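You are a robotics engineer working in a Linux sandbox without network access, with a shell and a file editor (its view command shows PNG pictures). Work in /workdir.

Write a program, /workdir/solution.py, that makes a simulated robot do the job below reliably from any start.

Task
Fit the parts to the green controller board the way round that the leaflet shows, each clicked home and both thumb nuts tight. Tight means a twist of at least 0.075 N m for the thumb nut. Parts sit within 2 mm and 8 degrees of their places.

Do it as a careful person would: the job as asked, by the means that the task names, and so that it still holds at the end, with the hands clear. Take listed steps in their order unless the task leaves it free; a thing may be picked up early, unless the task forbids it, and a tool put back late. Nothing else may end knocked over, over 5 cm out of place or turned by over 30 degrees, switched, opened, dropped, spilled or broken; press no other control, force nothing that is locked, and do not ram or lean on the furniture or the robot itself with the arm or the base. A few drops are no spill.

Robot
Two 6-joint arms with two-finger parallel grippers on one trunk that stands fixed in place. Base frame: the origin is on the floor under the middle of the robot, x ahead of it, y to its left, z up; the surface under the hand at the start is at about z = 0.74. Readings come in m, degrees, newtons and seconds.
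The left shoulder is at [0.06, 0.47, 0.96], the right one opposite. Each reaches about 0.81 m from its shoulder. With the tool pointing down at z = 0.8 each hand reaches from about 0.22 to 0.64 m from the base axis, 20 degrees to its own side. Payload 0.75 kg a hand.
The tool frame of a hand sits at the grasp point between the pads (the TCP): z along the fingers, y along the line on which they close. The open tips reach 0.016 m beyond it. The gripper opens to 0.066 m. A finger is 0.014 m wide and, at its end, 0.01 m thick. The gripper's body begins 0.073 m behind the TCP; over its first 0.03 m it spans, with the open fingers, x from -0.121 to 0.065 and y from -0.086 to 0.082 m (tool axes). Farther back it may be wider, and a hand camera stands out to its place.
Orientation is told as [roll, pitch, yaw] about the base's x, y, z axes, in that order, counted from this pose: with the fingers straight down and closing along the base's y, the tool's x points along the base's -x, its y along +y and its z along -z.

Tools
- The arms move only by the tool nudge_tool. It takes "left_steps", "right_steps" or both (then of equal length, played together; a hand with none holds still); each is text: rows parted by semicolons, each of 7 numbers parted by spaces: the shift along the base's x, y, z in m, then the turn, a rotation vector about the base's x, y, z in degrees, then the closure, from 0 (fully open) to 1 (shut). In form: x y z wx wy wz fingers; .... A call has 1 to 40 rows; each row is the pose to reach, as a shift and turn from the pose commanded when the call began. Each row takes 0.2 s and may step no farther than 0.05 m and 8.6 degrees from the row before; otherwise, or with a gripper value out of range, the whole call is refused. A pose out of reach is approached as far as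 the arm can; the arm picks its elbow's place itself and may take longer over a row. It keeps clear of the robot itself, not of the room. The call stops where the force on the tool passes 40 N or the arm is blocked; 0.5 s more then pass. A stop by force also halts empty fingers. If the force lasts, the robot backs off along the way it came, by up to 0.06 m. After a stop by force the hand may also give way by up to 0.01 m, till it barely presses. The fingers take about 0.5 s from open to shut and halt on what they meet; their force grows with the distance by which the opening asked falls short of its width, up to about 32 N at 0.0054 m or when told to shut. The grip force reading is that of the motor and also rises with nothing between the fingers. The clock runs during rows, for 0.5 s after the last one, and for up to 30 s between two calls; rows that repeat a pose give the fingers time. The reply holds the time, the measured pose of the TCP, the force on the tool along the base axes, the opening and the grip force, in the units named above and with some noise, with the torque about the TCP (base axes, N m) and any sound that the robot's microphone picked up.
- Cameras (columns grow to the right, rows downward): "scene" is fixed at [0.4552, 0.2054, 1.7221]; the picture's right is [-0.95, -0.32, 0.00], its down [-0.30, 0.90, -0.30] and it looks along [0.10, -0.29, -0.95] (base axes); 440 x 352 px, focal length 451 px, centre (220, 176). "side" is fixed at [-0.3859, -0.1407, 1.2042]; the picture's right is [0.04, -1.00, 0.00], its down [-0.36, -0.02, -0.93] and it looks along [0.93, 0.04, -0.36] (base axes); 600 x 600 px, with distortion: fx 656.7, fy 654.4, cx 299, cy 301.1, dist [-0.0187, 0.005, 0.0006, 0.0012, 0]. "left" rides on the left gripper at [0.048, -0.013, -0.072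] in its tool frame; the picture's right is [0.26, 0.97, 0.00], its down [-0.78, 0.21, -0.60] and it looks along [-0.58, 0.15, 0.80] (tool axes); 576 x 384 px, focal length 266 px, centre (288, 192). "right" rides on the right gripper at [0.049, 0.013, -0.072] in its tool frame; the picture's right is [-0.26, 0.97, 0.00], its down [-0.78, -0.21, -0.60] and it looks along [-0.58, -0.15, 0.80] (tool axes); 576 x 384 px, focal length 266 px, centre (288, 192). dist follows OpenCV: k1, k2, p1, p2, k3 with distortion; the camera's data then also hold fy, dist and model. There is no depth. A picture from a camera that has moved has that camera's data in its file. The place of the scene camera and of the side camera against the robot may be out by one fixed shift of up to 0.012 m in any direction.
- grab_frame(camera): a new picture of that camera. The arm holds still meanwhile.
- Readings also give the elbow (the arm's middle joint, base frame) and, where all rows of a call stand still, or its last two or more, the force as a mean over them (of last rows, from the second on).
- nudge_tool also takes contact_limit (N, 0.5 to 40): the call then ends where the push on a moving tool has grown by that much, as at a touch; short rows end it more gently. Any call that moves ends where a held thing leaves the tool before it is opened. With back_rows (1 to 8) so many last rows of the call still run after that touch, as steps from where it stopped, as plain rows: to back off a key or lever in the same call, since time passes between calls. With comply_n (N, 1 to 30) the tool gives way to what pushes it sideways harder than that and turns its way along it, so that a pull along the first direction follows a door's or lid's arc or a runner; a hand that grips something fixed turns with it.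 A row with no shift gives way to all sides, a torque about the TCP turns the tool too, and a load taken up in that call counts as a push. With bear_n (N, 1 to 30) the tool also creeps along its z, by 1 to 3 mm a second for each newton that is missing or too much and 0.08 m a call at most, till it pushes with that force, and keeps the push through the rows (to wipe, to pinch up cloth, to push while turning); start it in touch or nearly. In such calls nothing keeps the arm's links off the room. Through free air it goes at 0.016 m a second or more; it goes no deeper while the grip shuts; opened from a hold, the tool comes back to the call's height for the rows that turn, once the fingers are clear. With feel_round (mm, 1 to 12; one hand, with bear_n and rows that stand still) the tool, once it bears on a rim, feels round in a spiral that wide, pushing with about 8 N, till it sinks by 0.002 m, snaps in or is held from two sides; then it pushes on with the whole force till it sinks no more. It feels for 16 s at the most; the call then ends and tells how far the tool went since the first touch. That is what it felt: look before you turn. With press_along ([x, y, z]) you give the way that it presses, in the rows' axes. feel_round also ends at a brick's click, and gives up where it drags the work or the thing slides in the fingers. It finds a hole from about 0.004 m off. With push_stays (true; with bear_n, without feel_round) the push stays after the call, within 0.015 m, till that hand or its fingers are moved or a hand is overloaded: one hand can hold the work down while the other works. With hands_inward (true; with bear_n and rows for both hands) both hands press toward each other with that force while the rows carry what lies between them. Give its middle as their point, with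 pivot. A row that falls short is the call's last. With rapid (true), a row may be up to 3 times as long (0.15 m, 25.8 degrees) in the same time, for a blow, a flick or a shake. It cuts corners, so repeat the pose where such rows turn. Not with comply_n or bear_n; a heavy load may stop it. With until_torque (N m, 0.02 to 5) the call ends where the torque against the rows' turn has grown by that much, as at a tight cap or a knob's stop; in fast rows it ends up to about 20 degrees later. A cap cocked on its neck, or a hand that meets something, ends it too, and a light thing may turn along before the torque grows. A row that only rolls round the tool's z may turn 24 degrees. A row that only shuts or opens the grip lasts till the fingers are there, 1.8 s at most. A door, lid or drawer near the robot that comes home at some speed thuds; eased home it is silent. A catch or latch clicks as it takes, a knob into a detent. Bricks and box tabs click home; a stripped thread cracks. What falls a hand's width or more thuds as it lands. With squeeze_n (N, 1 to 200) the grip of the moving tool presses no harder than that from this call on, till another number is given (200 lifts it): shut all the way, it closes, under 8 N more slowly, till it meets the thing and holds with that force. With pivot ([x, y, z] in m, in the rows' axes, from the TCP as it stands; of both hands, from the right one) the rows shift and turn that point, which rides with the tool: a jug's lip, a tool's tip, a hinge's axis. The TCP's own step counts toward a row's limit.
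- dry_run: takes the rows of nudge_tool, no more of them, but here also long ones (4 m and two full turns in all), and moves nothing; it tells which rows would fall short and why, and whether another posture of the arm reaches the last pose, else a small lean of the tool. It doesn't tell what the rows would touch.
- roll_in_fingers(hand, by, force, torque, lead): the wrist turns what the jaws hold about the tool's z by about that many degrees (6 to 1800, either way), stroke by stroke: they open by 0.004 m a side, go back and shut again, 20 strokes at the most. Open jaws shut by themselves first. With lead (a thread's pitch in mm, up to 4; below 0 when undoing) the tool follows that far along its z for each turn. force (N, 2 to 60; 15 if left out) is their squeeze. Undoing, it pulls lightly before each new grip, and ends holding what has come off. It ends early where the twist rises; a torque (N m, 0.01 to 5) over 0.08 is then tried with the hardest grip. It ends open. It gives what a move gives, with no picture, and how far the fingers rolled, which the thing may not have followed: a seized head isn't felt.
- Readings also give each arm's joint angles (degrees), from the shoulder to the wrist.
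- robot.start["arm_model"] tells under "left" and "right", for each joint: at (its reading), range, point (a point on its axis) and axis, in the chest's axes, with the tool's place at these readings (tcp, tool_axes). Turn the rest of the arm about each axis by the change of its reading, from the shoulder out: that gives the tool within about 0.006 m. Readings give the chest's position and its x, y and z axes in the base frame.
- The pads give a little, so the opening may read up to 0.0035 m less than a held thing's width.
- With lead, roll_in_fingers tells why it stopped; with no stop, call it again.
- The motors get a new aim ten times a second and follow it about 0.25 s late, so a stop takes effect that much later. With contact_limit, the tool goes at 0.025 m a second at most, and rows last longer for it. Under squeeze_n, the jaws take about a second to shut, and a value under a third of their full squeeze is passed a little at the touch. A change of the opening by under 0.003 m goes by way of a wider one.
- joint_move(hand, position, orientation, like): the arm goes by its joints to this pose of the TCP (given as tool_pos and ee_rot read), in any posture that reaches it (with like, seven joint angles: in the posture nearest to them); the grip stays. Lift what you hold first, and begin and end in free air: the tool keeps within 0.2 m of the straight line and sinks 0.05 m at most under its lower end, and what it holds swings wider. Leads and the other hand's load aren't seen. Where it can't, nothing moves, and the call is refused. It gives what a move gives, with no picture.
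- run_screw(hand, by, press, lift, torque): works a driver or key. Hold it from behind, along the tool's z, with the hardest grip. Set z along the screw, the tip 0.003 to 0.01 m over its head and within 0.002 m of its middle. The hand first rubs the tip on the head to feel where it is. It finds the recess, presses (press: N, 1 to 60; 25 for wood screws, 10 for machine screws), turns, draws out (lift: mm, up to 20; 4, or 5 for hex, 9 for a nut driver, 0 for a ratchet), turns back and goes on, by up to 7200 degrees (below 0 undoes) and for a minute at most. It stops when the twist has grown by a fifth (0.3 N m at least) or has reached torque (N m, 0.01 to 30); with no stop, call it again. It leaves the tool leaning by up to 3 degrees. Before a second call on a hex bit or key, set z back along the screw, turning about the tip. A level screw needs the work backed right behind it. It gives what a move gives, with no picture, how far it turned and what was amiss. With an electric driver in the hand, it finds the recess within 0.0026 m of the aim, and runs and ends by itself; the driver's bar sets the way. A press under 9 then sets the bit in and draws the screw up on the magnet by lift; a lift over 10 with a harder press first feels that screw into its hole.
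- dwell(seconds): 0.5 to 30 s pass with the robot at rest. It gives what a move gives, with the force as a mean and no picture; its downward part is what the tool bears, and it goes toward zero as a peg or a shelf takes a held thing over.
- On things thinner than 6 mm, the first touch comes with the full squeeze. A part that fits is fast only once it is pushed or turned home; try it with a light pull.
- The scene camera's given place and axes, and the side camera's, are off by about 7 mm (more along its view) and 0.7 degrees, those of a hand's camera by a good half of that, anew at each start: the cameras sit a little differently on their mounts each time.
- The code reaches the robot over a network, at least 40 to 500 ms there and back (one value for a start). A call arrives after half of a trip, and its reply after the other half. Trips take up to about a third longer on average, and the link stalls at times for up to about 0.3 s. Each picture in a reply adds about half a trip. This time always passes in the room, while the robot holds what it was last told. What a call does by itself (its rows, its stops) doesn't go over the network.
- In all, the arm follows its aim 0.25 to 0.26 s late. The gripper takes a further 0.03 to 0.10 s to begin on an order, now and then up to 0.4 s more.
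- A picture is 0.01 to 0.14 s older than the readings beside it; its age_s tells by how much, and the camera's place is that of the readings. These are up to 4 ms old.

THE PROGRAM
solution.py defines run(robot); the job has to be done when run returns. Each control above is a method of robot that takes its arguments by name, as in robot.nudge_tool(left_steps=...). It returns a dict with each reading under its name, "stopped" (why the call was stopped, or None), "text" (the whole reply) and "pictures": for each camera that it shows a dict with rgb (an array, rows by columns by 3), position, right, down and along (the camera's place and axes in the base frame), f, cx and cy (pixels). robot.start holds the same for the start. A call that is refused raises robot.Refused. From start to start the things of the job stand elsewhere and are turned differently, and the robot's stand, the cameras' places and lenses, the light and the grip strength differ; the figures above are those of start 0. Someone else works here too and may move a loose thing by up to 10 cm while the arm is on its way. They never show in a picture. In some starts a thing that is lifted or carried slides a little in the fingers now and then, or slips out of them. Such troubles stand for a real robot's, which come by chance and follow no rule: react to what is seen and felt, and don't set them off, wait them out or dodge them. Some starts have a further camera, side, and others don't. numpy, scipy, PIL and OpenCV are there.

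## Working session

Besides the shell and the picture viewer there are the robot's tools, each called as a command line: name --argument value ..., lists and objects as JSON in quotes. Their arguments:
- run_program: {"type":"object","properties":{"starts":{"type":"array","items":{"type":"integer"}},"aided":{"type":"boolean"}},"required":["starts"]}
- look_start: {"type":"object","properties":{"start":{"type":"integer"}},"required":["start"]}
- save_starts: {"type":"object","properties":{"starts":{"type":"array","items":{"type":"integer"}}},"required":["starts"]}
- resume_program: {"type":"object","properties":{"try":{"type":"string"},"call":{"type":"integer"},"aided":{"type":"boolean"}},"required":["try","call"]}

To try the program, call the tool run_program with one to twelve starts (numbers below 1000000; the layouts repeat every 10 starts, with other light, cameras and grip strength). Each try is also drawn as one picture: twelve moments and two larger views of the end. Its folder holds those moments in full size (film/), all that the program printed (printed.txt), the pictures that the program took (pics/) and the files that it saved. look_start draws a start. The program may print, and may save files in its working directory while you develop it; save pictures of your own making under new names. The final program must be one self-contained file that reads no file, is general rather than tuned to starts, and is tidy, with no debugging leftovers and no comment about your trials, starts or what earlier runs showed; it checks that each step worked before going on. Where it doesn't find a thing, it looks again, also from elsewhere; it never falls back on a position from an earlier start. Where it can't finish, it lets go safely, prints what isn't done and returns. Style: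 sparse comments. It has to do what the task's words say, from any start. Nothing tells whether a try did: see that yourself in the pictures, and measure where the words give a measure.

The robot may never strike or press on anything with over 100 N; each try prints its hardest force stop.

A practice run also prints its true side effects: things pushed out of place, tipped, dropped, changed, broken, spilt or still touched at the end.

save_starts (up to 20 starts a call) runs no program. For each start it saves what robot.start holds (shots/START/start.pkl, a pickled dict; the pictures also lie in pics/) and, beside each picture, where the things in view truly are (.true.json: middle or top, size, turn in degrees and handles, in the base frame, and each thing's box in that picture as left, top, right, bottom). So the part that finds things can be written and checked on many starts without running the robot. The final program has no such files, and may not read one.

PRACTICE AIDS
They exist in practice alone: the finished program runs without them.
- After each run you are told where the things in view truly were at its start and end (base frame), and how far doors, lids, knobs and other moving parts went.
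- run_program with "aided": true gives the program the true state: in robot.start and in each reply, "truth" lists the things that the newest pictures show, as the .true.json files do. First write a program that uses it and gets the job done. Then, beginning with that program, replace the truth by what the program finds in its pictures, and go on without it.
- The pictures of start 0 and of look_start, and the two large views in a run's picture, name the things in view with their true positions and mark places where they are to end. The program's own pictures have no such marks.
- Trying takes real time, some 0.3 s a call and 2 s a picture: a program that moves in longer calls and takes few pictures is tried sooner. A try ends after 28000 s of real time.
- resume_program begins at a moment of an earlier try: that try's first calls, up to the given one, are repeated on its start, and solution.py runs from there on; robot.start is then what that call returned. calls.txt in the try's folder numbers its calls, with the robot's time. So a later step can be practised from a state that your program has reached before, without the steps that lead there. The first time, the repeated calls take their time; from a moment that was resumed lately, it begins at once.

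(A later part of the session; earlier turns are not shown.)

```bash
cd /workdir; cat src/survey.py src/shapes.py
```

```text
from scene import *

FIELD = level_grid(400, 2)[45:265]


def leaflet_frame(offset, yaw):
    return pose(rz(yaw) @ LEAFLET_LEAN, (0, offset, TABLE - BOARD_TOP))


def find_leaflet(views, board):
    """The leaflet as a box: the leaning plane behind the board on which the pictures agree best."""
    def texture(view):
        logs, clear = np.log(view.image().mean(2) + 10), np.float32(cv2.erode(view.clear, np.ones((9, 9))))
        detail = blur(logs, 1.5) - blur(logs * clear, 7) / (blur(clear, 7) + 1e-6)
        return np.tanh(detail * 5) * clear

    textures = [(inv(board) @ view.camera, texture(view)) for view in views]
    u, v = np.meshgrid(np.arange(-420, 421, 6.0), np.arange(46, 280, 6.0))
    sheet = np.dstack([u, 0 * u, v])

    def agreement(plane):
        points = apply(leaflet_frame(*plane), sheet)
        seen = np.array([sample(image, project(camera, points), cv2.BORDER_CONSTANT) for camera, image in textures])
        return (seen.sum(0) ** 2 - (seen ** 2).sum(0)).sum() / ((seen ** 2).sum() + 10)

    plane = max(product(range(60, 220, 6), range(-28, 29, 4)), key=agreement)
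    for step in (2, 0.7):
        plane = max(plane + step * level_grid(2, 1)[..., :2].reshape(-1, 2) * (1, 0.5), key=agreement)
    frame = board @ leaflet_frame(*plane)
    flats = [laid_flat(view, view.camera, apply(frame, sheet), 2) for view in views]
    green = sum((greenness(rgb) > 0.15) * usable for rgb, usable in flats) / (sum(usable for _, usable in flats) + 0.5)
    printed = u[0, (green > 0.5).sum(0) >= 4]
    if agreement(plane) < 0.3 or len(printed) < 15:
        return None
    first, last = printed[0] - 30, printed[-1] + 30
    return frame, (min(first, last - 440), 0, 0), (max(last, first + 440), 100, 300)


def thingness(view, points):
    """How much each point of the table looks like a small thing, and how well it is seen."""
    rgb, usable = laid_flat(view, view.camera, points, 0.4)
    usable = cv2.erode(usable, np.ones((3, 3)))
    tint, edges = np.dsplit(features(np.float32(rgb)) * usable[..., None], 2)
    plain = cv2.medianBlur(np.uint8(norm(tint, axis=2) * 255 + (1 - usable) * 40), 31) < 60
    colour = norm(blur(tint, 2) - blur(tint, 10), axis=2)
    corners = blur(norm(edges, axis=2), 3.5) - norm(blur(edges, 3.5), axis=2)
    return (0.5 * colour + corners) * plain, blur(usable, 4) ** 3


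def best_views(views, point, count):
    def worth(view):
        share = view.shows(project(view.camera, point + level_grid(20, 10))).mean()
        return share ** 3 / max(norm(view.camera[:3, 3] - point), 120)

    views = sorted(views, key=worth, reverse=True)[:count]
    return [view for view in views if worth(view) >= 0.4 * worth(views[0])]


def upright(names):
    return [(name, pose(None, (0, 0, TABLE))) for name in names]


def identify(point, views, kinds):
    """The part that best explains what the views show at a point, or None. Kinds are names with poses."""
    views = best_views(views, point, 3)
    patches, guesses = [Patch(view, view.camera, point, 75, 1.5) for view in views[:2]], []
    for name, rest in kinds:
        shape = SHAPES[name]
        T = shifted(rest, (point - apply(rest, shape.centre)) * (1, 1, 0))
        trials = best_turn(shape, T, patches, level_grid(4 + 0.6 * shape.radius, 1.5), (0, 0, 1),
                           turns(shape, T, min(36, 800 / shape.radius)))
        guesses.append((name, max(trials, key=score_of)))
    guesses.sort(key=lambda guess: -guess[1].score)
    patches, found = [Patch(view, view.camera, point, 75, 0.8) for view in views], []
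    for name, guess in guesses[:3]:
        shape = SHAPES[name]
        if guess.share > 0.1 and guess.score > 0.5 * guesses[0][1].score:
            for angle in turns(shape, guess.T, 90 if shape.radius < 18 else 180):
                T = turned(guess.T, apply(guess.T, shape.centre), (0, 0, angle))
                found.append(Part(name, *refine(shape, T, patches, level_grid(4, 0.4), steps=(14, 7))))
    best = max(found, key=score_of, default=None)
    return best if best and best.share > 0.38 and best.score > 0.12 * best.shape.radius ** 2 else None


class Surveyor(Scene):
    def wake(self):
        """Lift both hands clear of the table."""
        for hand in self.hands * 4:
            if norm((hand.tool - self.perch(hand))[:3, 3]) > 40:
                try:
                    hand.jump(hand.solve(self.perch(hand)))
                except (hand.robot.Refused, Setback):
                    pass
        for hand in self.hands:
            hand.grip(OPEN)

    def scan(self, hand, turn, lean):
        self.travel(hand, self.perch(hand, turn, 350, lean))
        return hand.look()

    def find_board(self):
        views = {hand: [self.scan(hand, *way) for way in ((30, 10), (45, -10), (60, 10))] for hand in self.hands}
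        for hand in self.hands:
            if not find_fingers(hand, views[hand]):
                print('fingers?', hand.side)
        spots = sorted((spot_board(view) for hand in self.hands for view in views[hand]), key=lambda s: -s[0])
        for score, board in spots:
            hand = min(self.hands, key=lambda hand: norm(board[:3, 3] - SHOULDER[hand.side]))
            view = self.look_at(hand, board[:3, 3], 330, floor=HIGH, spins=(0,), leans=(0, -10, 10, 20))
            score, board = spot_board(view)
            if score > 0.5 and self.study_board(hand, board, views[hand] + [view]):
                self.main, self.helper = hand, self.hands[1 - self.hands.index(hand)]
                return
        raise Setback('the board was not found')

    def study_board(self, hand, board, views):
        """Find the board and the leaflet exactly, and with them the arm's errors."""
        if board[:2, 1] @ board[:2, 3] < 0:
            board = board @ pose(rz(180))
        self.board, self.leaflet = board, (board @ leaflet_frame(20, 0), (-450, 0, 0), (450, 100, 300))
        view = self.look_at(hand, apply(board, (0, -10, 0)), 215)
        score, seen = spot_board(view)
        for turn in (0, 180):
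            found = register(view, seen @ pose(rz(turn)), 12)
            if found:
                break
        else:
            return False
        hand.sightings = [(view.joints, found[1])]
        self.board = calibrate(hand, seen @ pose(rz(turn)), True)
        self.leaflet = (self.board @ leaflet_frame(55, 0), (-450, 0, 0), (450, 100, 300))
        views = views + [view]
        back = heading(self.board[:3, 1])
        for x, y, distance, yaw, lean in ((50, 0, 200, 0, 0), (-30, 0, 220, 10, 10), (70, -20, 150, -60, 0),
                                          (-50, -10, 160, 40, 25), (40, -30, 150, 90, -12), (0, -20, 140, -20, 10)):
            point = apply(self.board, (x, y, 0))
            spin = wrap(heading(hand.outward(point)) - back - yaw)
            view = self.look_at(hand, point, distance, spins=(spin, spin / 2), leans=(lean, lean + 12, lean + 25))
            found = view and register(view, self.board, 8 if len(hand.sightings) < 3 else 4)
            if found:
                views.append(view)
                hand.sightings.append((view.joints, found[1]))
                self.board = calibrate(hand, self.board, True)
        self.leaflet = find_leaflet(views, self.board) or self.leaflet
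        return len(hand.sightings) >= 4

    def field(self):
        return apply(self.board, FIELD) * (1, 1, 0) + (0, 0, TABLE + 12)

    def observe(self, views, kinds, faintest=0.2):
        """Bring the list of loose parts up to date with what the views show."""
        points = self.field()
        views = [view.without([BEAM, self.leaflet]) for view in views]
        board = [(self.board, (-118, -76, -22), (118, 76, -19)), (self.board, (-110, -68, -3), (110, 68, 3))]
        board += [part.box for part in self.fitted]
        marks, covers = np.array([thingness(view.without(board), points) for view in views]).swapaxes(0, 1)
        marks, cover = (marks * covers).sum(0) / (covers.sum(0) + 0.3), covers.sum(0)
        self.seen += cover
        peaks = ndimage.maximum_filter(marks, 13)
        for part in list(self.loose):
            cell = np.unravel_index(norm(points - part.centre, axis=2).argmin(), cover.shape)
            if cover[cell] > 0.9 and peaks[cell] < 0.06:
                self.lose(part)
        spots = (marks == peaks) & (marks > faintest)
        for point in points[spots][np.argsort(-marks[spots])]:
            if all(part.distance(point) > 12 for part in self.loose):
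                part = identify(point, views, kinds)
                if part and all(other.distance(part.centre) > 3 for other in self.loose):
                    self.loose.append(part)
                    if part.share > 0.55 and part.score > 0.3 * part.shape.radius ** 2:
                        self.ground.append(part.centre[:2])

    def lose(self, part):
        self.loose.remove(part)
        self.seen = np.minimum(self.seen, norm(self.field() - part.centre, axis=2) / 100 - 1.3)

    def look_round(self, aims, spins=range(-150, 151, 30)):
        views = []
        for point in aims:
            for hand in sorted(self.hands, key=lambda hand: hand is not self.main):
                view = hand.sightings and self.look_at(hand, point, 240, spins=spins)
                if view:
                    views.append(view)
                    break
        return views

    def survey(self):
        aims = [(200, -10), (190, -170), (0, -130), (0, -230), (-190, -170), (-190, -10)]
        self.observe(self.look_round([apply(self.board, (x, y, -10)) for x, y in aims]), upright(SHAPES))

    def seek(self, name):
        """Look over the least known parts of the table until such a part turns up."""
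        points, views = self.field(), []
        x, y = FIELD[..., 0], FIELD[..., 1]
        behind = apply(inv(self.leaflet[0]), points)[..., 1] > -15
        likely = (np.abs(x) < 360) & (y > -280) & (points[..., 0] > 175) & ~(behind & (y > 60))
        likely &= np.maximum(np.abs(x) - 122, np.abs(y) - 80) > 0
        for attempt in range(24):
            if any(part.name == name for part in self.loose):
                return
            need = blur(np.float32(likely * np.exp(-1.5 * self.seen)), 25)
            aim = points[np.unravel_index((need * likely).argmax(), need.shape)]
            spins = [(spin + 90 * attempt + 180) % 360 - 180 for spin in (-30, 0, 30)]
            fresh = self.look_round([aim], spins) or self.look_round([aim])
            self.seen = self.seen + 0.7 * (norm(points - aim, axis=2) < 60)
            if fresh:
                views = views[-1:] + fresh
                self.observe(views, upright(SHAPES), 0.2)
                self.observe(views, upright([name]), 0.08)
        raise Setback('no %s was found' % name)
from geometry import *

# Colours are relative to the table's.
BLACK, METAL, WHITE = (0.15, 0.15, 0.15), (0.8, 0.8, 0.8), (1.05, 1.05, 1.05)
PURPLE, ORANGE, BLUE = (0.35, 0.15, 0.5), (1.0, 0.42, 0.15), (0.08, 0.27, 0.75)
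RED, GREEN, YELLOW = (0.8, 0.12, 0.1), (0.25, 0.65, 0.33), (0.95, 0.75, 0.15)
BRASS, SCREEN, DARK = (0.85, 0.6, 0.17), (0.07, 0.12, 0.19), (0.22, 0.22, 0.22)


def block(x0, x1, y0, y1, z0, z1, colour=BLACK):
    return np.array([(x, y, z) for x in (x0, x1) for y in (y0, y1) for z in (z0, z1)], float), colour


def slab(x, y, length, width, z0, z1, colour=BLACK):
    return block(x - length / 2, x + length / 2, y - width / 2, y + width / 2, z0, z1, colour)


def drum(x, y, radius, z0, z1, colour=BLACK, top=None):
    angles = np.linspace(0, 2 * np.pi, 24 if radius > 5 else 12, endpoint=False)
    return np.array([(x + r * np.cos(a), y + r * np.sin(a), z)
                     for r, z in ((radius, z0), (top or radius, z1)) for a in angles]), colour


class Shape:
    """A union of coloured convex solids that looks the same after a turn by period (0: by any turn)."""

    def __init__(self, *solids, period=360):
        self.period = period
        self.solids = [(corners, np.unique(ConvexHull(corners).equations.round(6) + 0.0, axis=0), np.array(colour))
                       for corners, colour in solids]
        self.corners = np.vstack([corners for corners, _ in solids])
        self.low, self.high = self.corners.min(0), self.corners.max(0)
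        self.centre, self.radius = (self.low + self.high) / 2, norm(self.high - self.low) / 2

    def draw(self, T, u, v):
        """What the rays (u, v, 1) from the origin see of the shape at T, before white."""
        picture = np.ones((len(v), len(u), 3), np.float32)
        nearest = np.zeros(picture.shape[:2], np.float32)
        for corners, planes, colour in self.solids:
            p = apply(T, corners)
            rows, cols = (slice(*np.searchsorted(ticks, [flat.min(), flat.max()]))
                          for ticks, flat in ((v, p[:, 1] / p[:, 2]), (u, p[:, 0] / p[:, 2])))
            seen = planes @ inv(T)
            a, b, c = (-seen[:, :3] / (seen[:, 3:] + 1e-9)).astype(np.float32).T[..., None, None]
            closeness = a * u[cols] + (b * v[rows, None] + c)
            front = seen[:, 3] > 0
            entry = closeness[front].min(0)
            hit = entry > np.maximum(closeness[~front].max(0), nearest[rows, cols])
            shade = 0.8 + planes[front, :3] @ (0.06, 0.03, 0.2)
            picture[rows, cols][hit] = shade[closeness[front].argmin(0)[hit], None] * colour
            nearest[rows, cols][hit] = entry[hit]
        return picture

    def distance(self, points):
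        return np.min([(planes[:, :3] @ points.T + planes[:, 3:]).max(0) for _, planes, _ in self.solids], 0)


def finger(sign, width, length=45.0):
    corners = [(x, sign * (width / 2 + y), 15.6 - up) for up in (0, length)
               for x in (8.2 + 0.2 * up, -1.5 - 0.36 * up) for y in (0.1 * up, 2.25 + 0.44 * up)]
    return np.array(corners), BLACK


def module(length, width, rows, colour, *on_top):
    """A circuit card that stands on rows of pins."""
    under = [slab(0, y, span, 2.5, 6, 8.5) for y, span in rows]
    pins = [slab(0, y, span - 2, 0.6, 0, 6, BRASS) for y, span in rows]
    return Shape(slab(0, 0, length, width, 8.5, 10.1, colour), *on_top, *under, *pins)


def terminal(poles):
    xs = 5 * (np.arange(poles) - (poles - 1) / 2)
    return Shape(slab(0, -2, 5 * poles, 15, 8, 23, GREEN), slab(0, 0, 5 * poles - 1, 8, 0, 8, GREEN),
                 *[drum(x, -4, 1.9, 22, 23.1, METAL) for x in xs],
                 *[slab(x, -9.4, 3, 0.3, 12, 16) for x in xs])


SHAPES = {
    'driver': module(20.6, 15.6, [(6.35, 20), (-6.35, 20)], PURPLE, drum(-7, 0, 1.7, 10.1, 12, METAL),
                     *[slab(2.5, y, 12, 0.9, 10.1, 22, METAL) for y in (-4.2, -1.4, 1.4, 4.2)]),
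    'relay': Shape(slab(0, 0, 28, 13, 7, 31, ORANGE), slab(10, 0, 3.2, 13.1, 8, 31.05, WHITE),
                   slab(-9, 0, 3, 8, 0, 7, METAL), slab(9, 0, 3, 5, 0, 7, METAL)),
    'processor': module(44, 19, [(7.6, 38), (-7.6, 38)], BLUE, slab(-19.5, 0, 9, 7.6, 10.1, 14, METAL),
                        slab(3.5, 0, 7, 7, 10.1, 11.1), slab(14.5, 0, 4, 4, 10.1, 11.6, METAL)),
    'radio': module(22, 17, [(6.35, 15), (-6.35, 15)], RED, slab(-4, 0, 11, 9, 10.1, 13, METAL),
                    drum(6, 0, 2.3, 10.1, 23)),
    'display': module(80, 34, [(13, 30), (-13, 10)], BLACK, slab(0, 0, 42.8, 23, 10.1, 16, WHITE),
                      slab(0, 1.9, 37.6, 15, 15, 16.05, SCREEN), *[drum(x, 0, 3.5, 9, 10.15, DARK) for x in (-33, 33)]),
    'nut': Shape(drum(0, 0, 8.4, 0, 13, BRASS), drum(0, 0, 2.6, 12, 13.05, (0.3, 0.2, 0.06)), period=0),
    'wide terminal': terminal(4),
    'narrow terminal': terminal(2),
    'fuse': Shape(slab(0, 0, 14, 12, 0, 22, YELLOW), slab(0, 0, 9, 7, 21, 22.05, METAL), period=180),
    'knob': Shape(drum(0, 0, 11, 0, 16, (0.8, 0.8, 0.8)), drum(0, 0, 10.4, 15, 17, (1.7, 1.7, 1.7)), period=0),
}
```

```bash
cd /workdir; cat rig.py sh2.py tmp/sum.py tmp/p1.py; cat src/geometry.py
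```

```text
"""dev harness: records every call and picture"""
import sys,pickle,time,traceback; sys.path.insert(0,'/workdir/src')
import numpy as np, cv2
np.set_printoptions(precision=2,suppress=True,linewidth=200)
NAMES={'driver module':'driver','plug-in relay':'relay','processor module':'processor','radio module':'radio','display module':'display','thumb nut':'nut','wide terminal block':'wide terminal','narrow terminal block':'narrow terminal','cartridge fuse':'fuse','push-on knob':'knob'}
class Rec:
    def __init__(s,robot):
        s.robot=robot; s.start=robot.start; s.Refused=robot.Refused; s.calls=[]; s.pics=[]; s.tag=''; s.truth=robot.start.get('truth'); s.hands={}; s.extra={}; s.n=0; s.last=robot.start
    def __getattr__(s,name):
        f=getattr(s.robot,name)
        def g(**k):
            before={h:H.command.copy() for h,H in s.hands.items()}
            r=f(**k); s.n+=1
            if 'truth' in r: s.truth=r['truth']
            if name=='grab_frame':
                c=k['camera']; p=dict(r['pictures'][c]); H=s.hands.get(c)
                p['rgb']=cv2.imencode('.png',p['rgb'])[1].ravel(); p.update(tag=s.tag,cam=c,n=s.n,truth=r.get('truth'))
                if H: p.update(w=H.width,offsets=H.offsets.copy(),mount_shift=H.mount_shift.copy())
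                s.pics.append(p)
            else:
                if name!='dry_run': s.last=r
                s.calls.append(dict(name=name,args=k,tag=s.tag,n=s.n,before=before,offsets={h:H.offsets.copy() for h,H in s.hands.items()},reply={a:b for a,b in r.items() if a not in('pictures','arm_model','truth')}))
            return r
        return g
    def save(s): pickle.dump(dict(log=s.pics,calls=s.calls,extra=s.extra),open('log.pkl','wb'))
def news(reply):
    """the reply's lines that are not plain readings"""
    return ' | '.join(l for l in reply['text'].split('\n') if not l.startswith(('left_','right_','chest','clock','left joints','right joints')))
def load(run):
    L=pickle.load(open(f'/workdir/runs/{run}/log.pkl','rb'))
    for p in L['log']:
        if p['rgb'].ndim==1: p['rgb']=cv2.imdecode(p['rgb'],1)
    return L
def fmt(x):
    if isinstance(x,np.ndarray): return '['+' '.join('%.1f'%v for v in x.ravel())+']'
    if isinstance(x,(float,np.floating)): return '%.2f'%x if abs(x)<10 else '%.0f'%x
    return str(x)
def wire(R,*mods):
    f=open('notes.txt','w')
    def note(*a): print(R.n,*map(fmt,a),file=f,flush=True)
    def tag(t): R.tag=t
    for m in mods: m.note=note; m.tag=tag
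    return note
def checkpoint(S,R,name):
    hs=[(h,h.robot) for h in S.hands]
    for h,_ in hs: h.robot=None
    keep=[h.reply for h in S.hands]
    for h in S.hands: h.reply={k:v for k,v in h.reply.items() if k!='pictures'}
    pickle.dump((S,R.n),open(f'cp_{name}.pkl','wb'))
    for h,r in hs: h.robot=r
def restore(R,run,name):
    S,n=pickle.load(open(f'/workdir/runs/{run}/cp_{name}.pkl','rb'))
    for h in S.hands: h.robot=R
    R.n=n; R.hands={h.side:h for h in S.hands}; return S
import sys,pickle,cv2,numpy as np,argparse
from mont import mont
a=argparse.ArgumentParser(); a.add_argument('f'); a.add_argument('idx',nargs='*'); a.add_argument('-c',type=int,default=3); a.add_argument('-s',type=float,default=1); a.add_argument('-g',type=float); a.add_argument('--crop',type=int,nargs=4); a.add_argument('-r',action='store_true'); a.add_argument('-l',action='store_true')
a=a.parse_args()
L=pickle.load(open(a.f if a.f.endswith('pkl') else f'runs/{a.f}/log.pkl','rb'))['log']
if a.l: print(' '.join(f"{i}:{p['tag']}" for i,p in enumerate(L))); sys.exit()
idx=[]
for t in a.idx: idx+=[int(t)] if t.lstrip('-').isdigit() else [i for i,p in enumerate(L) if all(w in p['tag'] for w in t.split('+'))]
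ims=[]
for i in idx:
    im=L[i]['rgb']; im=(cv2.imdecode(im,1) if im.ndim==1 else im)[:,:,::-1].copy()
    if a.crop: im=im[a.crop[1]:a.crop[3],a.crop[0]:a.crop[2]].copy()
    if a.r: im=im[::-1,::-1].copy()
    if a.g: im=(255*(im/255.)**a.g).astype(np.uint8)
    im=cv2.resize(im,None,fx=a.s,fy=a.s,interpolation=cv2.INTER_CUBIC)
    cv2.putText(im,f"{i} {L[i]['tag']}",(3,12),0,0.45,(0,255,255),1)
    ims.append(im)
mont(ims,cols=a.c)
"""compact per-run summary: events and final truth"""
import sys,glob,pickle; sys.path.insert(0,'/workdir')
from vis import *
for d in sorted(glob.glob(f'/workdir/runs/{sys.argv[1]}*')):
    out=[]; last=''
    for l in open(d+'/notes.txt'):
        w=l.split()
        if len(w)<2: continue
        if w[1]=='STEP': out.append('|'+w[2])
        elif w[1]=='plan' and 'False' in w: out.append('stage'+'H'*(side not in w))
        elif w[1] in('left','right') and not out: side=w[1]
        elif w[1]=='SETBACK': out.append('!%s(%s)'%(w[0],' '.join(w[2:])[:70]))
        elif w[1] in('MISS','WIDTH','NOT','LOST'): out.append(w[1]+w[0])
        elif w[1]=='press': out.append('press')
        elif w[1]=='centre': out.append('c')
    print(d.split('/')[-1],side,' '.join(out))
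import sys; sys.path.insert(0,'/workdir'); sys.path.insert(0,'/workdir/tmp')
from vis import *
from plan import *
from lay import things
B={0:(512,-227,-135.3),1:(500,-210,-135),2:(500,-240,-135),3:(476,-194,-135.6),4:(526,207,-90),5:(524,203,-90.3),6:(582,-157,-135),7:(525,210,-90),8:(511,-227,-135),9:(530,-190,-135)}
SEATS=[('driver',-84,47,2.5),('driver',-44,47,2.5),('driver',-4,47,2.5),('relay',42,47,2.5),('relay',88,47,2.5),('processor',-72,2,2.5),('radio',-16,2,2.5),('display',62,-2,2.5),('nut',29,-2,12.6),('nut',95,-2,12.6),('wide terminal',-82,-48,0),('narrow terminal',-34,-48,0),('fuse',18,-48,0),('knob',78,-48,7)]
class R: start=pickle.load(open('/workdir/shots/0/start.pkl','rb'))
def scene(s):
    S=Planner(R); S.board=pose(rz(B[s][2]),(*B[s][:2],762.5)); S.main,S.helper=S.hands[::1 if B[s][2]>-100 else -1]
    for t in things(s):
        if t['name']=='controller leaflet':
            c=np.array(t['centre'])*1000; S.leaflet=(pose(rz(t['yaw']),c)@pose(LEAFLET_LEAN,(0,-96.5,-133)),(-225,0,0),(225,100,300))
        elif t['name'] in NAMES: S.loose.append(Part(NAMES[t['name']],table_pose(t)))
    S.ground=[p.centre[:2] for p in S.loose]; S.seen=np.ones(FIELD.shape[:2]); return S
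def lean_of(g): return round(180-tilt(g.hold))*int(np.sign(g.hold[2,0]+1e-9))*-1
if __name__=='__main__':
  for s in map(int,sys.argv[1:]):
    S=scene(s); t0=time.time(); out=[]
    for name,*p in SEATS:
        seat=S.board@pose(None,p)
        for k in range(3):
            c=[(S.plan(q,seat),q) for q in S.loose if q.name==name]
            if not c: out.append(name+' absent'); break
            pl,q=min(c,key=lambda c:c[0].cost)
            out.append('%s%s:%.1f/%d%s'%('' if pl.final else pl.hand.side[0].upper()+'>',name[:3],pl.cost,lean_of(pl.grasp),' @%s'%q.centre[:2].round() if pl.cost>20 else ''))
            if pl.cost==np.inf: S.loose.remove(q); break
            q.T=pl.goal
            if pl.final: S.loose.remove(q); S.fitted.append(q); break
    print(s,'%.0fs'%(time.time()-t0),' '.join(out),flush=True)
from collections import namedtuple
from copy import copy
from functools import lru_cache
from itertools import product
from operator import attrgetter

import cv2
import numpy as np
from scipy import ndimage
from scipy.optimize import least_squares
from scipy.spatial import ConvexHull
from scipy.spatial.transform import Rotation

# Lengths are in millimetres and angles in degrees; poses are 4x4 matrices.

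inv = np.linalg.inv
norm = np.linalg.norm
DOWN = np.diag([-1.0, 1.0, -1.0])
SHOULDER = {'left': np.array([60.0, 470.0, 960.0]), 'right': np.array([60.0, -470.0, 960.0])}
UPPER_ARM, FOREARM, WRIST_TO_TCP, KINK = 305.85, 300.0, 199.7, 11.227


def rz(a):
    c, s = np.cos(np.radians(a)), np.sin(np.radians(a))
    return np.array([[c, -s, 0], [s, c, 0], [0, 0, 1]])


def ry(a):
    c, s = np.cos(np.radians(a)), np.sin(np.radians(a))
    return np.array([[c, 0, s], [0, 1, 0], [-s, 0, c]])


def rotation(vector):
    return cv2.Rodrigues(np.radians(np.asarray(vector, float)))[0]


def rotvec(R):
    return Rotation.from_matrix(R[:3, :3]).as_rotvec(degrees=True)


def pose(R=None, p=(0, 0, 0)):
    T = np.eye(4)
    T[:3, 3] = p
    if R is not None:
        T[:3, :3] = R
    return T


def twist(x):
    return pose(rotation(x[3:6]), x[:3])


def untwist(T):
    return np.r_[T[:3, 3], rotvec(T)]


def shifted(T, d):
    return pose(T[:3, :3], T[:3, 3] + d)


def lifted(T, dz):
    return shifted(T, (0, 0, dz))


def apply(T, points):
    return np.asarray(points, float) @ T[:3, :3].T + T[:3, 3]


def wrap(a):
    return (a + 180) % 360 - 180


def heading(v):
    return np.degrees(np.arctan2(v[1], v[0]))


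def tilt(T):
    return np.degrees(np.arccos(np.clip(T[2, 2], -1, 1)))


def box_skin(low, high, step):
    axes = [np.linspace(a, b, int((b - a) / step) + 2) for a, b in zip(low, high)]
    points = np.stack(np.meshgrid(*axes), -1).reshape(-1, 3)
    return points[((points == low) | (points == high)).any(1)]


def tool_pose(p, yaw, lean=0.0):
    """Fingers down, then leant so that they point ahead along yaw with the camera underneath."""
    return pose(rz(yaw) @ ry(-lean) @ DOWN, p)


def forward(side, q):
    base = rz(q[0])
    fore = base @ ry(q[1] + q[2])
    R = fore @ rz(q[3]) @ ry(q[4]) @ rz(q[5])
    upper = (base @ ry(q[1] + KINK))[:, 2]
    return pose(R, SHOULDER[side] + UPPER_ARM * upper + FOREARM * fore[:, 2] + WRIST_TO_TCP * R[:, 2])


def inverse(side, T):
    """Waist, shoulder, elbow, forearm roll, wrist pitch and wrist roll; stretched out if too far."""
    w = T[:3, 3] - WRIST_TO_TCP * T[:3, 2] - SHOULDER[side]
    c = np.clip((w @ w - UPPER_ARM ** 2 - FOREARM ** 2) / (2 * UPPER_ARM * FOREARM), -1, 1)
    bend = np.arccos(c)
    upper = np.arctan2(np.hypot(w[0], w[1]), w[2])
    upper -= np.arctan2(FOREARM * np.sin(bend), UPPER_ARM + FOREARM * c)
    q = [heading(w), np.degrees(upper) - KINK, np.degrees(bend) + KINK]
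    M = (rz(q[0]) @ ry(q[1] + q[2])).T @ T[:3, :3]
    roll, pitch, spin = heading(M[:, 2]), tilt(M), heading((-M[2, 0], M[2, 1]))
    if abs(roll) > 90:
        roll, pitch, spin = wrap(roll + 180), -pitch, wrap(spin + 180)
    return np.array(q + [roll, pitch, spin])


def jacobian(side, q):
    T = forward(side, q)
    columns = []
    for step in np.eye(6) * 0.01:
        U = forward(side, q + step)
        columns.append(np.r_[U[:3, 3] - T[:3, 3], rotvec(U @ inv(T))] / 0.01)
    return np.array(columns).T
```

```bash
cd /workdir; cat src/view.py src/match.py src/board.py; cat vis.py
```

```text
from shapes import *

FOCAL, MIDDLE, SIZE = 266.5, np.array([287.5, 191.5]), (576, 384)
MOUNT = {'left': twist([48.3, -12.75, -72.8, -31.18, -23.97, 72.42]),
         'right': twist([48.3, 12.75, -72.8, -25.72, -33.35, 100.78])}


def project(camera, points):
    p = apply(inv(camera), points)
    return p[..., :2] / np.maximum(p[..., 2:], 1e-3) * FOCAL + MIDDLE


def rays(camera, pixels):
    flat = (np.asarray(pixels, float) - MIDDLE) / FOCAL
    return flat @ camera[:3, :2].T + camera[:3, 2]


def on_level(camera, pixels, z):
    d = rays(camera, pixels)
    return camera[:3, 3] + d * (z - camera[2, 3]) / d[..., 2:]


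def sample(image, pixels, border=cv2.BORDER_REPLICATE):
    grid = np.clip(pixels, -1e4, 1e4).astype(np.float32)
    if grid.ndim == 2:
        return sample(image, grid[None], border)[0]
    return cv2.remap(image, grid, None, cv2.INTER_LINEAR, borderMode=border)


def blur(image, sigma):
    return cv2.GaussianBlur(image, (0, 0), sigma)


def across(runs):
    return runs[..., ::-1] * (1, -1) / (norm(runs, axis=-1, keepdims=True) + 1e-9)


def white_of(rgb):
    """The commonest of the pale tints in a picture."""
    pixels = cv2.resize(rgb, None, fx=0.125, fy=0.125, interpolation=cv2.INTER_AREA).reshape(-1, 3) + 1.0
    tints = pixels / pixels.mean(1, keepdims=True)
    weights = np.minimum(pixels.mean(1), 80) ** 2 * (pixels.max(1) < 250) + 1e-6
    white = np.ones(3)
    for spread in (0.25, 0.15, 0.1, 0.07, 0.05):
        white = np.average(tints, 0, weights * np.exp(-0.5 * (norm(tints - white, axis=1) / spread) ** 2) + 1e-30)
    return white.astype(np.float32)


class View:
    """A hand camera's picture, with the joint readings at the time."""

    def __init__(self, hand, picture, width):
        self.hand, self.width, self.rgb = hand, width, picture['rgb']
        axes = np.array([picture['right'], picture['down'], picture['along']]).T
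        camera = pose(Rotation.from_matrix(axes).as_matrix(), np.array(picture['position']) * 1000)
        self.joints = inverse(hand.side, camera @ inv(MOUNT[hand.side]))
        self.white = white_of(self.rgb)
        self.clear = np.ones(self.rgb.shape[:2], np.uint8)
        for sign in (1, -1):
            corners = project(hand.mount, finger(sign, width, 70)[0])
            cv2.fillConvexPoly(self.clear, cv2.convexHull(corners.astype(np.int32)), 0)
        self.clear = cv2.erode(self.clear, np.ones((7, 7)))

    @property
    def tool(self):
        return forward(self.hand.side, self.joints + self.hand.offsets)

    @property
    def camera(self):
        return self.tool @ self.hand.mount

    def image(self):
        return self.rgb.astype(np.float32)

    def without(self, boxes):
        """A copy in which these boxes, like the fingers, count as hiding the scene."""
        view = copy(self)
        view.clear = self.clear.copy()
        for T, low, high in boxes:
            points = apply(inv(self.camera) @ T, box_skin(low, high, 50))
            points = points[points[:, 2] > 15]
            if len(points):
                cv2.fillConvexPoly(view.clear, cv2.convexHull(project(pose(), points).astype(np.int32)), 0)
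        return view

    def shows(self, pixels):
        return sample(self.clear, pixels, cv2.BORDER_CONSTANT).astype(np.float32)
from view import *

OPPONENT = np.array([[0.71, -0.71, 0], [0.41, 0.41, -0.82]], np.float32).T


def features(rgb):
    """Hue and edge direction, which both change little with the light."""
    tint = rgb @ OPPONENT / (rgb.mean(2, keepdims=True) + 0.12)
    logs = np.log(rgb + 0.08)
    gx, gy = (cv2.Sobel(logs, cv2.CV_32F, *order, scale=1 / 8) for order in ((1, 0), (0, 1)))
    xx, yy, xy = ((a * b).sum(2) for a, b in ((gx, gx), (gy, gy), (gx, gy)))
    edges = np.dstack([xx - yy, 2 * xy]) / (xx + yy + 0.008)[..., None]
    return np.dstack([tint * 0.9 / np.sqrt(0.3 + (tint ** 2).sum(2, keepdims=True)), 0.7 * edges])


class Patch:
    """A piece of a picture round a point, as a camera turned towards that point would show it."""

    def __init__(self, view, camera, centre, radius, cell):
        ahead = centre - camera[:3, 3]
        self.distance = norm(ahead)
        right = np.cross(camera[:3, 1], ahead)
        right /= norm(right)
        ahead = ahead / self.distance
        self.frame = pose(np.array([right, np.cross(ahead, right), ahead]).T, camera[:3, 3])
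        self.cell = max(cell, 0.8 * self.distance / FOCAL)
        self.half = int(radius / self.cell) + 3
        self.ticks = np.arange(-self.half, self.half + 1) * self.cell / self.distance
        u, v = np.meshgrid(self.ticks, self.ticks)
        pixels = project(camera, apply(self.frame, np.dstack([u, v, np.ones_like(u)])))
        soft = 0.5 * self.cell * FOCAL / self.distance
        self.rgb = sample(blur(view.image(), soft), pixels) / view.white
        glare = cv2.erode(np.float32(sample(view.rgb, pixels).min(2) > 240), np.ones((4, 4)))
        self.usable = (view.shows(pixels) * (1 - glare))[..., None]
        self.rgb /= np.percentile(self.rgb.mean(2), 60) + 1e-3
        self.features = features(blur(self.rgb, 0.5)) * self.usable

    def draw(self, shape, T):
        """The shape's picture, and the row and column of its corner."""
        place = inv(self.frame) @ T
        corners = apply(place, shape.corners)
        cells = corners[:, 1::-1] / corners[:, 2:] * self.distance / self.cell + self.half
        low, high = np.floor(cells.min(0)).astype(int) - 3, np.ceil(cells.max(0)).astype(int) + 4
        v, u = ((np.arange(a, b, 0.5, dtype=np.float32) - 0.25 - self.half) * self.cell / self.distance
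                for a, b in zip(low, high))
        return blur(cv2.resize(shape.draw(place, u, v), None, fx=0.5, fy=0.5, interpolation=cv2.INTER_AREA), 0.75), low

    def scores(self, shape, T, reach):
        """For each shift of up to reach cells: the match, the edges found and the edges expected."""
        picture, corner = self.draw(shape, T)
        wanted = features(picture)
        size = (wanted.shape[1] + 2 * reach, wanted.shape[0] + 2 * reach)
        shift = np.float32([[1, 0, reach - corner[1]], [0, 1, reach - corner[0]]])
        seen, usable = (cv2.warpAffine(image, shift, size, flags=cv2.INTER_NEAREST)
                        for image in (self.features, self.usable))
        shared, energy = (np.dstack([cv2.matchTemplate(*pair, cv2.TM_CCORR) for pair in pairs]) for pairs in (
            zip(np.dsplit(seen, 2), np.dsplit(wanted, 2)),
            [(usable, (half ** 2).sum(2)) for half in np.dsplit(wanted, 2)]))
        return np.dstack([(2 * shared - 0.6 * energy).sum(2), shared[..., 1], energy[..., 1]]) * self.cell ** 2

    def cells(self, points):
        p = apply(inv(self.frame), points)
        return p[..., :2] / p[..., 2:] * self.distance / self.cell


Match = namedtuple('Match', 'T score share')
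score_of = attrgetter('score')


def level_grid(reach, step):
    ticks = np.arange(-reach, reach + step / 2, step)
    x, y = np.meshgrid(ticks, ticks)
    return np.dstack([x, y, 0 * x])


def turned(T, centre, turn):
    return pose(None, centre) @ pose(rotation(turn)) @ pose(None, -centre) @ T


def best_shift(shape, T, patches, shifts):
    total, centre = 0, apply(T, shape.centre)
    for patch in patches:
        moves = patch.cells(centre + shifts) - patch.cells(centre)
        reach = int(np.abs(moves).max()) + 3
        total += cv2.remap(patch.scores(shape, T, reach), (moves + reach).astype(np.float32), None, cv2.INTER_CUBIC)
    best = np.unravel_index(total[..., 0].argmax(), total.shape[:2])
    score, found, expected = total[best] / len(patches)
    return Match(shifted(T, shifts[best]), score, found / (expected + 8))


def best_turn(shape, T, patches, shifts, axis, angles):
    centre = apply(T, shape.centre)
    return [best_shift(shape, turned(T, centre, np.multiply(axis, angle)), patches, shifts) for angle in angles]


def refine(shape, T, patches, shifts, axis=(0, 0, 1), steps=(8, 4)):
    for step in steps if shape.period or tilt(T) > 1 else ():
        a, b, c = best_turn(shape, T, patches, shifts, axis, (-step, 0, step))
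        turn = step * np.clip((c.score - a.score) / max(2 * (2 * b.score - a.score - c.score), 1e-6), -1.2, 1.2)
        T = best_turn(shape, b.T, patches, shifts, axis, [turn])[0].T
    return best_shift(shape, T, patches, shifts)


def close_ups(shape, T, views, reach=4, cells=45):
    return [Patch(view, view.camera, apply(T, shape.centre), shape.radius + reach, shape.radius / cells)
            for view in views]


def turns(shape, T, step):
    return np.arange(0, (shape.period or 1) if tilt(T) < 1 else 360, step)


def search(shape, T, views, reach):
    """The best matches of the shape on its level near T, in any heading."""
    angles = turns(shape, T, 12)
    trials = best_turn(shape, T, close_ups(shape, T, views, reach, 22), level_grid(reach, shape.radius / 22),
                       (0, 0, 1), angles)
    scores = np.array([trial.score for trial in trials])
    peaks = [i for i in np.argsort(-scores) if scores[i] >= max(np.roll(scores, 1)[i], np.roll(scores, -1)[i])]
    patches = close_ups(shape, trials[peaks[0]].T, views)
    return sorted((refine(shape, trials[i].T, patches, level_grid(2.5, 0.1)) for i in peaks[:3]),
                  key=score_of, reverse=True)
from match import *

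# The board's frame: origin in the middle of its top, x to the right and y to the back, as on the leaflet.
TABLE, BOARD_TOP = 740.0, 762.5
OUTLINES = [(-84, 47, 24.6, 20.6), (-44, 47, 24.6, 20.6), (-4, 47, 24.6, 20.6), (42, 47, 35.65, 21.7),
            (88, 47, 35.65, 21.7), (-72, 2, 49.8, 23.65), (-16, 2, 27.6, 21.6), (62, -2, 83.6, 37.6)]
VIAS = np.array([pair.split(',') for pair in """
    -98.1,33.9 -97.8,-14.1 -97.7,-50.5 -96.8,20.9 -95.0,-37.9 -94.0,20.4 -88.1,-27.9 -85.9,-25.0
    -83.6,-13.9 -83.0,35.9 -74.0,17.0 -69.1,-45.7 -68.8,27.9 -68.8,37.5 -64.9,26.6 -64.7,-15.8
    -61.2,-41.8 -60.2,-47.5 -56.6,-41.1 -55.7,-36.6 -55.5,-50.8 -54.6,20.7 -54.3,-34.1 -54.1,-16.9
    -52.3,-48.0 -51.7,-56.1 -51.5,-14.5 -50.8,25.1 -50.5,24.0 -46.6,-15.4 -45.1,27.3 -44.5,19.6
    -43.2,-21.2 -36.8,25.5 -35.3,-23.4 -34.5,-14.4 -33.1,-3.4 -32.6,-28.0 -31.4,-7.8 -29.8,-35.7
    -26.5,-40.8 -26.1,24.1 -24.9,-49.7 -24.1,-36.4 -23.5,53.8 -20.8,-24.4 -20.2,-29.6 -20.2,14.7
    -20.0,-33.8 -17.9,-44.2 -17.0,-55.0 -14.3,30.7 -13.9,-53.3 -12.7,-19.7 -12.1,26.1 -11.7,-37.9
    -9.7,-43.7 -9.1,16.3 -8.7,-32.9 -6.0,22.1 -2.6,14.3 -2.2,-23.8 -1.6,-25.9 1.0,-49.2 2.6,27.1
    4.1,-2.5 4.2,6.1 5.2,-13.5 7.3,-37.1 8.4,-22.7 8.4,34.2 9.8,-15.5 11.0,47.6 12.1,66.2 14.6,37.8
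    14.8,-27.9 15.2,3.6 15.5,-15.8 16.8,-0.3 17.2,-17.3 18.0,13.4 18.3,-37.6 18.3,-19.6 18.9,-33.3
    19.7,-28.7 21.4,-35.2 22.9,18.2 24.6,-32.7 35.6,-37.6 36.5,-44.4 41.5,-48.5 45.9,26.3 53.5,-39.4
    55.7,-41.0 60.0,-29.2 60.1,29.6 61.1,63.2 61.4,48.2 62.8,33.7 64.3,-27.6 66.8,-21.7 66.9,65.9
    67.9,43.5 70.1,28.8 70.1,25.4 71.7,27.9 75.2,-32.2 81.5,-33.8 84.4,-34.2 86.1,-32.6 97.2,28.1
    99.7,-48.2
    """.split()], float)
CELL = 0.5
BOARD_GRID = np.dstack([*np.meshgrid(np.arange(-120, 120, CELL), np.arange(-80, 80, CELL)), np.zeros((320, 480))])


def board_print():
    x, y = BOARD_GRID[..., 0], BOARD_GRID[..., 1]
    marks = np.zeros(x.shape)
    for a, b, length, width in OUTLINES:
        off = np.maximum(np.abs(x - a) - length / 2, np.abs(y - b) - width / 2)
        marks += np.exp(-0.5 * (off / 0.45) ** 2)
    for a, b in VIAS:
        marks += np.exp(-0.5 * ((x - a) ** 2 + (y - b) ** 2) / 0.6 ** 2)
    return marks.clip(0, 1).astype(np.float32)


BOARD_PRINT = board_print()


def laid_flat(view, camera, points, cell):
    """The picture's colours at a grid of points, with the table about white, and where they are in sight."""
    pixels = project(camera, points)
    spacing = np.maximum(*(norm(np.gradient(pixels, axis=axis), axis=2) for axis in (0, 1)))
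    usable = view.shows(pixels) * (spacing < 8 * cell)
    image = view.image() / view.white
    soft = 0.4 * np.median(spacing[usable > 0]) if usable.any() else 1
    return sample(blur(image, max(soft, 0.3)), pixels) / (np.percentile(image, 75) + 1), usable


def greenness(rgb):
    return (rgb[..., 1] - 0.7 * rgb[..., 0] - 0.3 * rgb[..., 2]) / (rgb.mean(2) + 0.1)


def spot_board(view):
    """How well a green rectangle of the board's size shows, and its pose up to half a turn."""
    camera = view.camera
    ahead = camera[:2, 2] / max(-camera[2, 2], 0.7) * 0.5 * (camera[2, 3] - BOARD_TOP)
    points = level_grid(480, 4) + np.r_[camera[:2, 3] + ahead, BOARD_TOP]
    rgb, usable = laid_flat(view, camera, points, 4)
    green = np.float32(np.clip(greenness(rgb) / 0.1 - 2, -1, 1) * usable)
    best = (-1, None)
    for yaw in range(0, 180, 3):
        x, y, _ = np.abs(level_grid(160, 4) @ rz(yaw)).transpose(2, 0, 1)
        off = np.maximum(x - 110, y - 68)
        wanted = np.where(off < 0, 1, -1.5 * (off < 22))
        _, score, _, (j, i) = cv2.minMaxLoc(cv2.filter2D(green, -1, wanted / np.abs(wanted).sum(),
                                                         borderType=cv2.BORDER_CONSTANT))
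        if score > best[0]:
            best = (score, pose(rz(yaw), points[i, j]))
    return best


def bright_marks(view, camera):
    """The picture laid onto the board's plane, reduced to its small bright marks."""
    pixels = project(camera, BOARD_GRID)
    flat = sample(view.image(), pixels, cv2.BORDER_CONSTANT)
    ground = cv2.morphologyEx(flat, cv2.MORPH_OPEN, np.ones((9, 9)))
    marks = (flat - ground)[..., 0] / (blur(ground[..., 1], 4) + 20)
    clear = cv2.erode(view.shows(pixels), np.ones((5, 5)))
    return marks / np.sqrt(1 + marks ** 2) * clear


def match_patches(view, camera, half, reach, soft):
    """Board points, the pixels where they show, and how firmly in each direction."""
    seen, wanted = blur(bright_marks(view, camera), soft), blur(BOARD_PRINT, soft)
    seen = np.pad(seen, reach)
    points, found, firmness = [], [], []
    for row in np.linspace(half + 20, 300 - half, 280 // half - 1).astype(int):
        for col in np.linspace(half + 20, 460 - half, 440 // half - 1).astype(int):
            patch = wanted[row - half:row + half, col - half:col + half]
            around = seen[row - half:row + half + 2 * reach, col - half:col + half + 2 * reach]
            if patch.sum() < 15 or around.max() < 0.05:
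                continue
            score = cv2.matchTemplate(around, patch, cv2.TM_CCOEFF_NORMED)
            _, best, _, (j, i) = cv2.minMaxLoc(score[1:-1, 1:-1])
            s = score[i:i + 3, j:j + 3]
            if best < 0.45 or best < s.max() - 0.01:
                continue
            slope = np.array([s[1, 2] - s[1, 0], s[2, 1] - s[0, 1]]) / 2
            mixed = (s[0, 2] + s[2, 0] - s[0, 0] - s[2, 2]) / 4
            curve, axes = np.linalg.eigh([[2 * best - s[1, 0] - s[1, 2], mixed],
                                          [mixed, 2 * best - s[0, 1] - s[2, 1]]])
            curve = curve.clip(0)
            shift = np.array([j, i]) + 1 - reach + (axes @ (slope @ axes / (curve + 0.002))).clip(-1, 1)
            weight = patch / patch.sum()
            middle = np.tensordot(weight, BOARD_GRID[row - half:row + half, col - half:col + half], 2)
            points.append(middle[:2])
            found.append(middle + np.r_[shift * CELL, 0])
            firmness.append((axes * np.sqrt(curve * 8) * best ** 2 * soft ** 0.5).T)
    if len(points) < 5:
        return None
    return np.array(points), project(camera, found), np.array(firmness)


def mark_errors(camera, marks):
    points, pixels, firmness = marks
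    return np.einsum('nij,nj->ni', firmness, on_level(camera, pixels, 0)[:, :2] - points)


def fit_camera(camera, marks, doubt, noise):
    spread = np.array([1, 1, 1, 0.3, 0.3, 0.3]) * doubt
    x = np.zeros(6)
    for scale in (4 * noise, noise, noise):
        weights = 1 / np.hypot(1, norm(mark_errors(camera @ twist(x), marks), axis=1, keepdims=True) / scale)
        x = least_squares(lambda x: np.r_[(mark_errors(camera @ twist(x), marks) * weights / noise).ravel(),
                                          x / spread], x, method='lm', x_scale=1.0).x
    return camera @ twist(x)


def register(view, board, doubt):
    """The camera's pose in the board's frame and the marks that fix it, or None."""
    camera = inv(board) @ view.camera
    stages = [(50, 24, 2.5), (36, 10, 1.5), (24, 5, 0.8), (24, 3, 0.6)]
    for half, reach, soft in stages[0 if doubt > 5 else 1 if doubt > 1.5 else 2:]:
        marks = match_patches(view, camera, half, reach, soft)
        if marks is None:
            return None
        camera = fit_camera(camera, marks, doubt, 0.25 * soft)
    good = norm(mark_errors(camera, marks), axis=1) < 0.25
    if good.sum() < max(8, 0.6 * len(good)):
        return None
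    return camera, tuple(part[good] for part in marks)


def finger_lines(mount, width):
    """Pixels along the outlines of the open fingers, with their outward normals."""
    pixels, normals = [], []
    for sign in (1, -1):
        near, far = np.array([8.18, sign * width / 2, 15.56]), np.array([-1.52, sign * width / 2, 15.56])
        back, rising = near + (0, sign * 2.24, 0), np.array([0.2, sign * 0.44, -1])
        inner = np.array([-0.36, sign * 0.1, -1])
        for a, b, outward, count in ((back + 2 * rising, back + 26 * rising, sign, 14),
                                     (0.75 * near + 0.25 * far, 0.25 * near + 0.75 * far, -sign, 4),
                                     (far + 3 * inner, far + 50 * inner, -sign, 24)):
            pixels.append(project(mount, np.linspace(a, b, count)))
            normals.append(np.tile(outward * across(pixels[-1][-1] - pixels[-1][0]), (count, 1)))
    return np.vstack(pixels), np.vstack(normals)


def remount(side, x):
    return pose(rotation(x[3:]) @ MOUNT[side][:3, :3], MOUNT[side][:3, 3] + x[:3])


def find_fingers(hand, views):
    """Find where the camera sits on its mount from the outlines of the open fingers."""
    greys = [view.image().mean(2) for view in views]
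    width = np.mean([view.width for view in views])
    brightest = np.log(blur(np.max(greys, 0), 1.5) + 15)

    def contrast(shift, gap):
        pixels, normals = finger_lines(shifted(MOUNT[hand.side], shift), width)
        return (sample(brightest, pixels + gap * normals) - sample(brightest, pixels - gap * normals)).mean()

    shift = np.zeros(3)
    for step, count in ((2.5, 4), (1.0, 2)):
        trials = shift + step * (np.indices([2 * count + 1] * 3).reshape(3, -1).T - count)
        shift = max(trials, key=lambda trial: contrast(trial, 2 * step))
    hand.mount_shift = np.r_[shift, 0, 0, 0]
    for reach in (7, 5):
        pixels, normals = finger_lines(hand.mount, width)
        t = np.arange(-reach, reach + 0.1, 0.5)
        profile = np.array([sample(grey, pixels[:, None] + normals[:, None] * t[:, None]) for grey in greys])
        dark, light = profile[..., :3].mean(-1), profile[..., -3:].mean(-1)
        share = ((profile - dark[..., None]) / (light - dark + 1e-6)[..., None]).clip(0, 1)
        offsets = np.ma.array(-0.5 * (share - 0.5).sum(-1),
                              mask=(light < 2 * dark + 20) | (profile[..., -6:].std(-1) > 0.1 * light))
        offsets = np.ma.median(offsets, 0)
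        hand.outline = (width, pixels + normals * offsets.filled(0)[:, None], ~np.ma.getmaskarray(offsets))
        calibrate(hand)
    return hand.outline[2].sum() > 40 and np.median(np.abs(finger_errors(hand, hand.mount))) < 0.5


def finger_errors(hand, mount):
    width, found, good = hand.outline
    pixels, normals = finger_lines(mount, width)
    return ((found - pixels) * normals).sum(1)[good]


def calibrate(hand, board=None, move_board=False):
    """Fit the joints' zero errors and the camera's mount to all that the hand has seen."""
    def placed(x):
        return shifted(board, x[12:15]) @ pose(rz(x[15]))

    def errors(x):
        mount = remount(hand.side, x[6:12])
        parts = [finger_errors(hand, mount) / 0.6, x[:6] / (0.1 if move_board else 1, 0.5, 0.5, 3, 3, 3),
                 x[6:12] / (4, 4, 4, 0.25, 0.25, 0.25)]
        for joints, marks in hand.sightings:
            camera = inv(placed(x)) @ forward(hand.side, joints + x[:6]) @ mount
            parts.append(mark_errors(camera, marks).ravel() * 20 / np.sqrt(len(marks[0]) + 10))
        if move_board:
            return np.concatenate(parts + [x[12:] / 100, [(placed(x)[2, 3] - BOARD_TOP) / 0.2]])
        return np.concatenate(parts + [x[12:] * 1000])

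    x = least_squares(errors, np.r_[hand.offsets, hand.mount_shift, np.zeros(4)], loss='soft_l1', max_nfev=40,
                      x_scale='jac').x
    hand.offsets, hand.mount_shift = x[:6], x[6:12]
    return placed(x) if move_board else board
"""offline helpers"""
from rig import *
from hand import *
from mont import mont
class H:
    def __init__(s,side,off,d): s.side=side; s.offsets=np.array(off,float); s.mount_shift=np.array(d,float); s.sightings=[]
    mount=Hand.mount
def table_pose(t):
    sh=SHAPES[NAMES[t['name']]]; R=rz(t['yaw']); p=np.array(t['centre'])*1000-R@sh.centre; p[2]=740; return pose(R,p)
def view_of(p,hand=None): return View(hand or H(p['cam'],p['offsets'],p['mount_shift']),p,p.get('w',66))
def overlay(shape,T,view,camera=None,size=200,label='',both=False,extra=3):
    camera=view.camera if camera is None else camera
    P=Patch(view,camera,apply(T,shape.centre),shape.radius+extra,0.1); n=len(P.ticks)
    im=cv2.resize(P.rgb,(size,size),interpolation=cv2.INTER_CUBIC).clip(0); im=(255*(im/max(1.3,np.percentile(im,99))).clip(0,1)**0.7).astype(np.uint8)
    t=((np.arange(size)+.5)/size*n-.5-P.half).astype(np.float32)*P.cell/P.distance
    d=shape.draw(inv(P.frame)@T,t,t); e=(np.abs(d-np.roll(d,1,0)).sum(2)+np.abs(d-np.roll(d,1,1)).sum(2))>0.035
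    o=im.copy(); o[e]=(o[e]*0.45+np.array([140,140,0])).astype(np.uint8)
    out=np.hstack([im,o]) if both else o
    out=np.ascontiguousarray(out[::-1,::-1,::-1]); cv2.putText(out,label,(3,12),0,0.4,(0,0,255),1); return out
```

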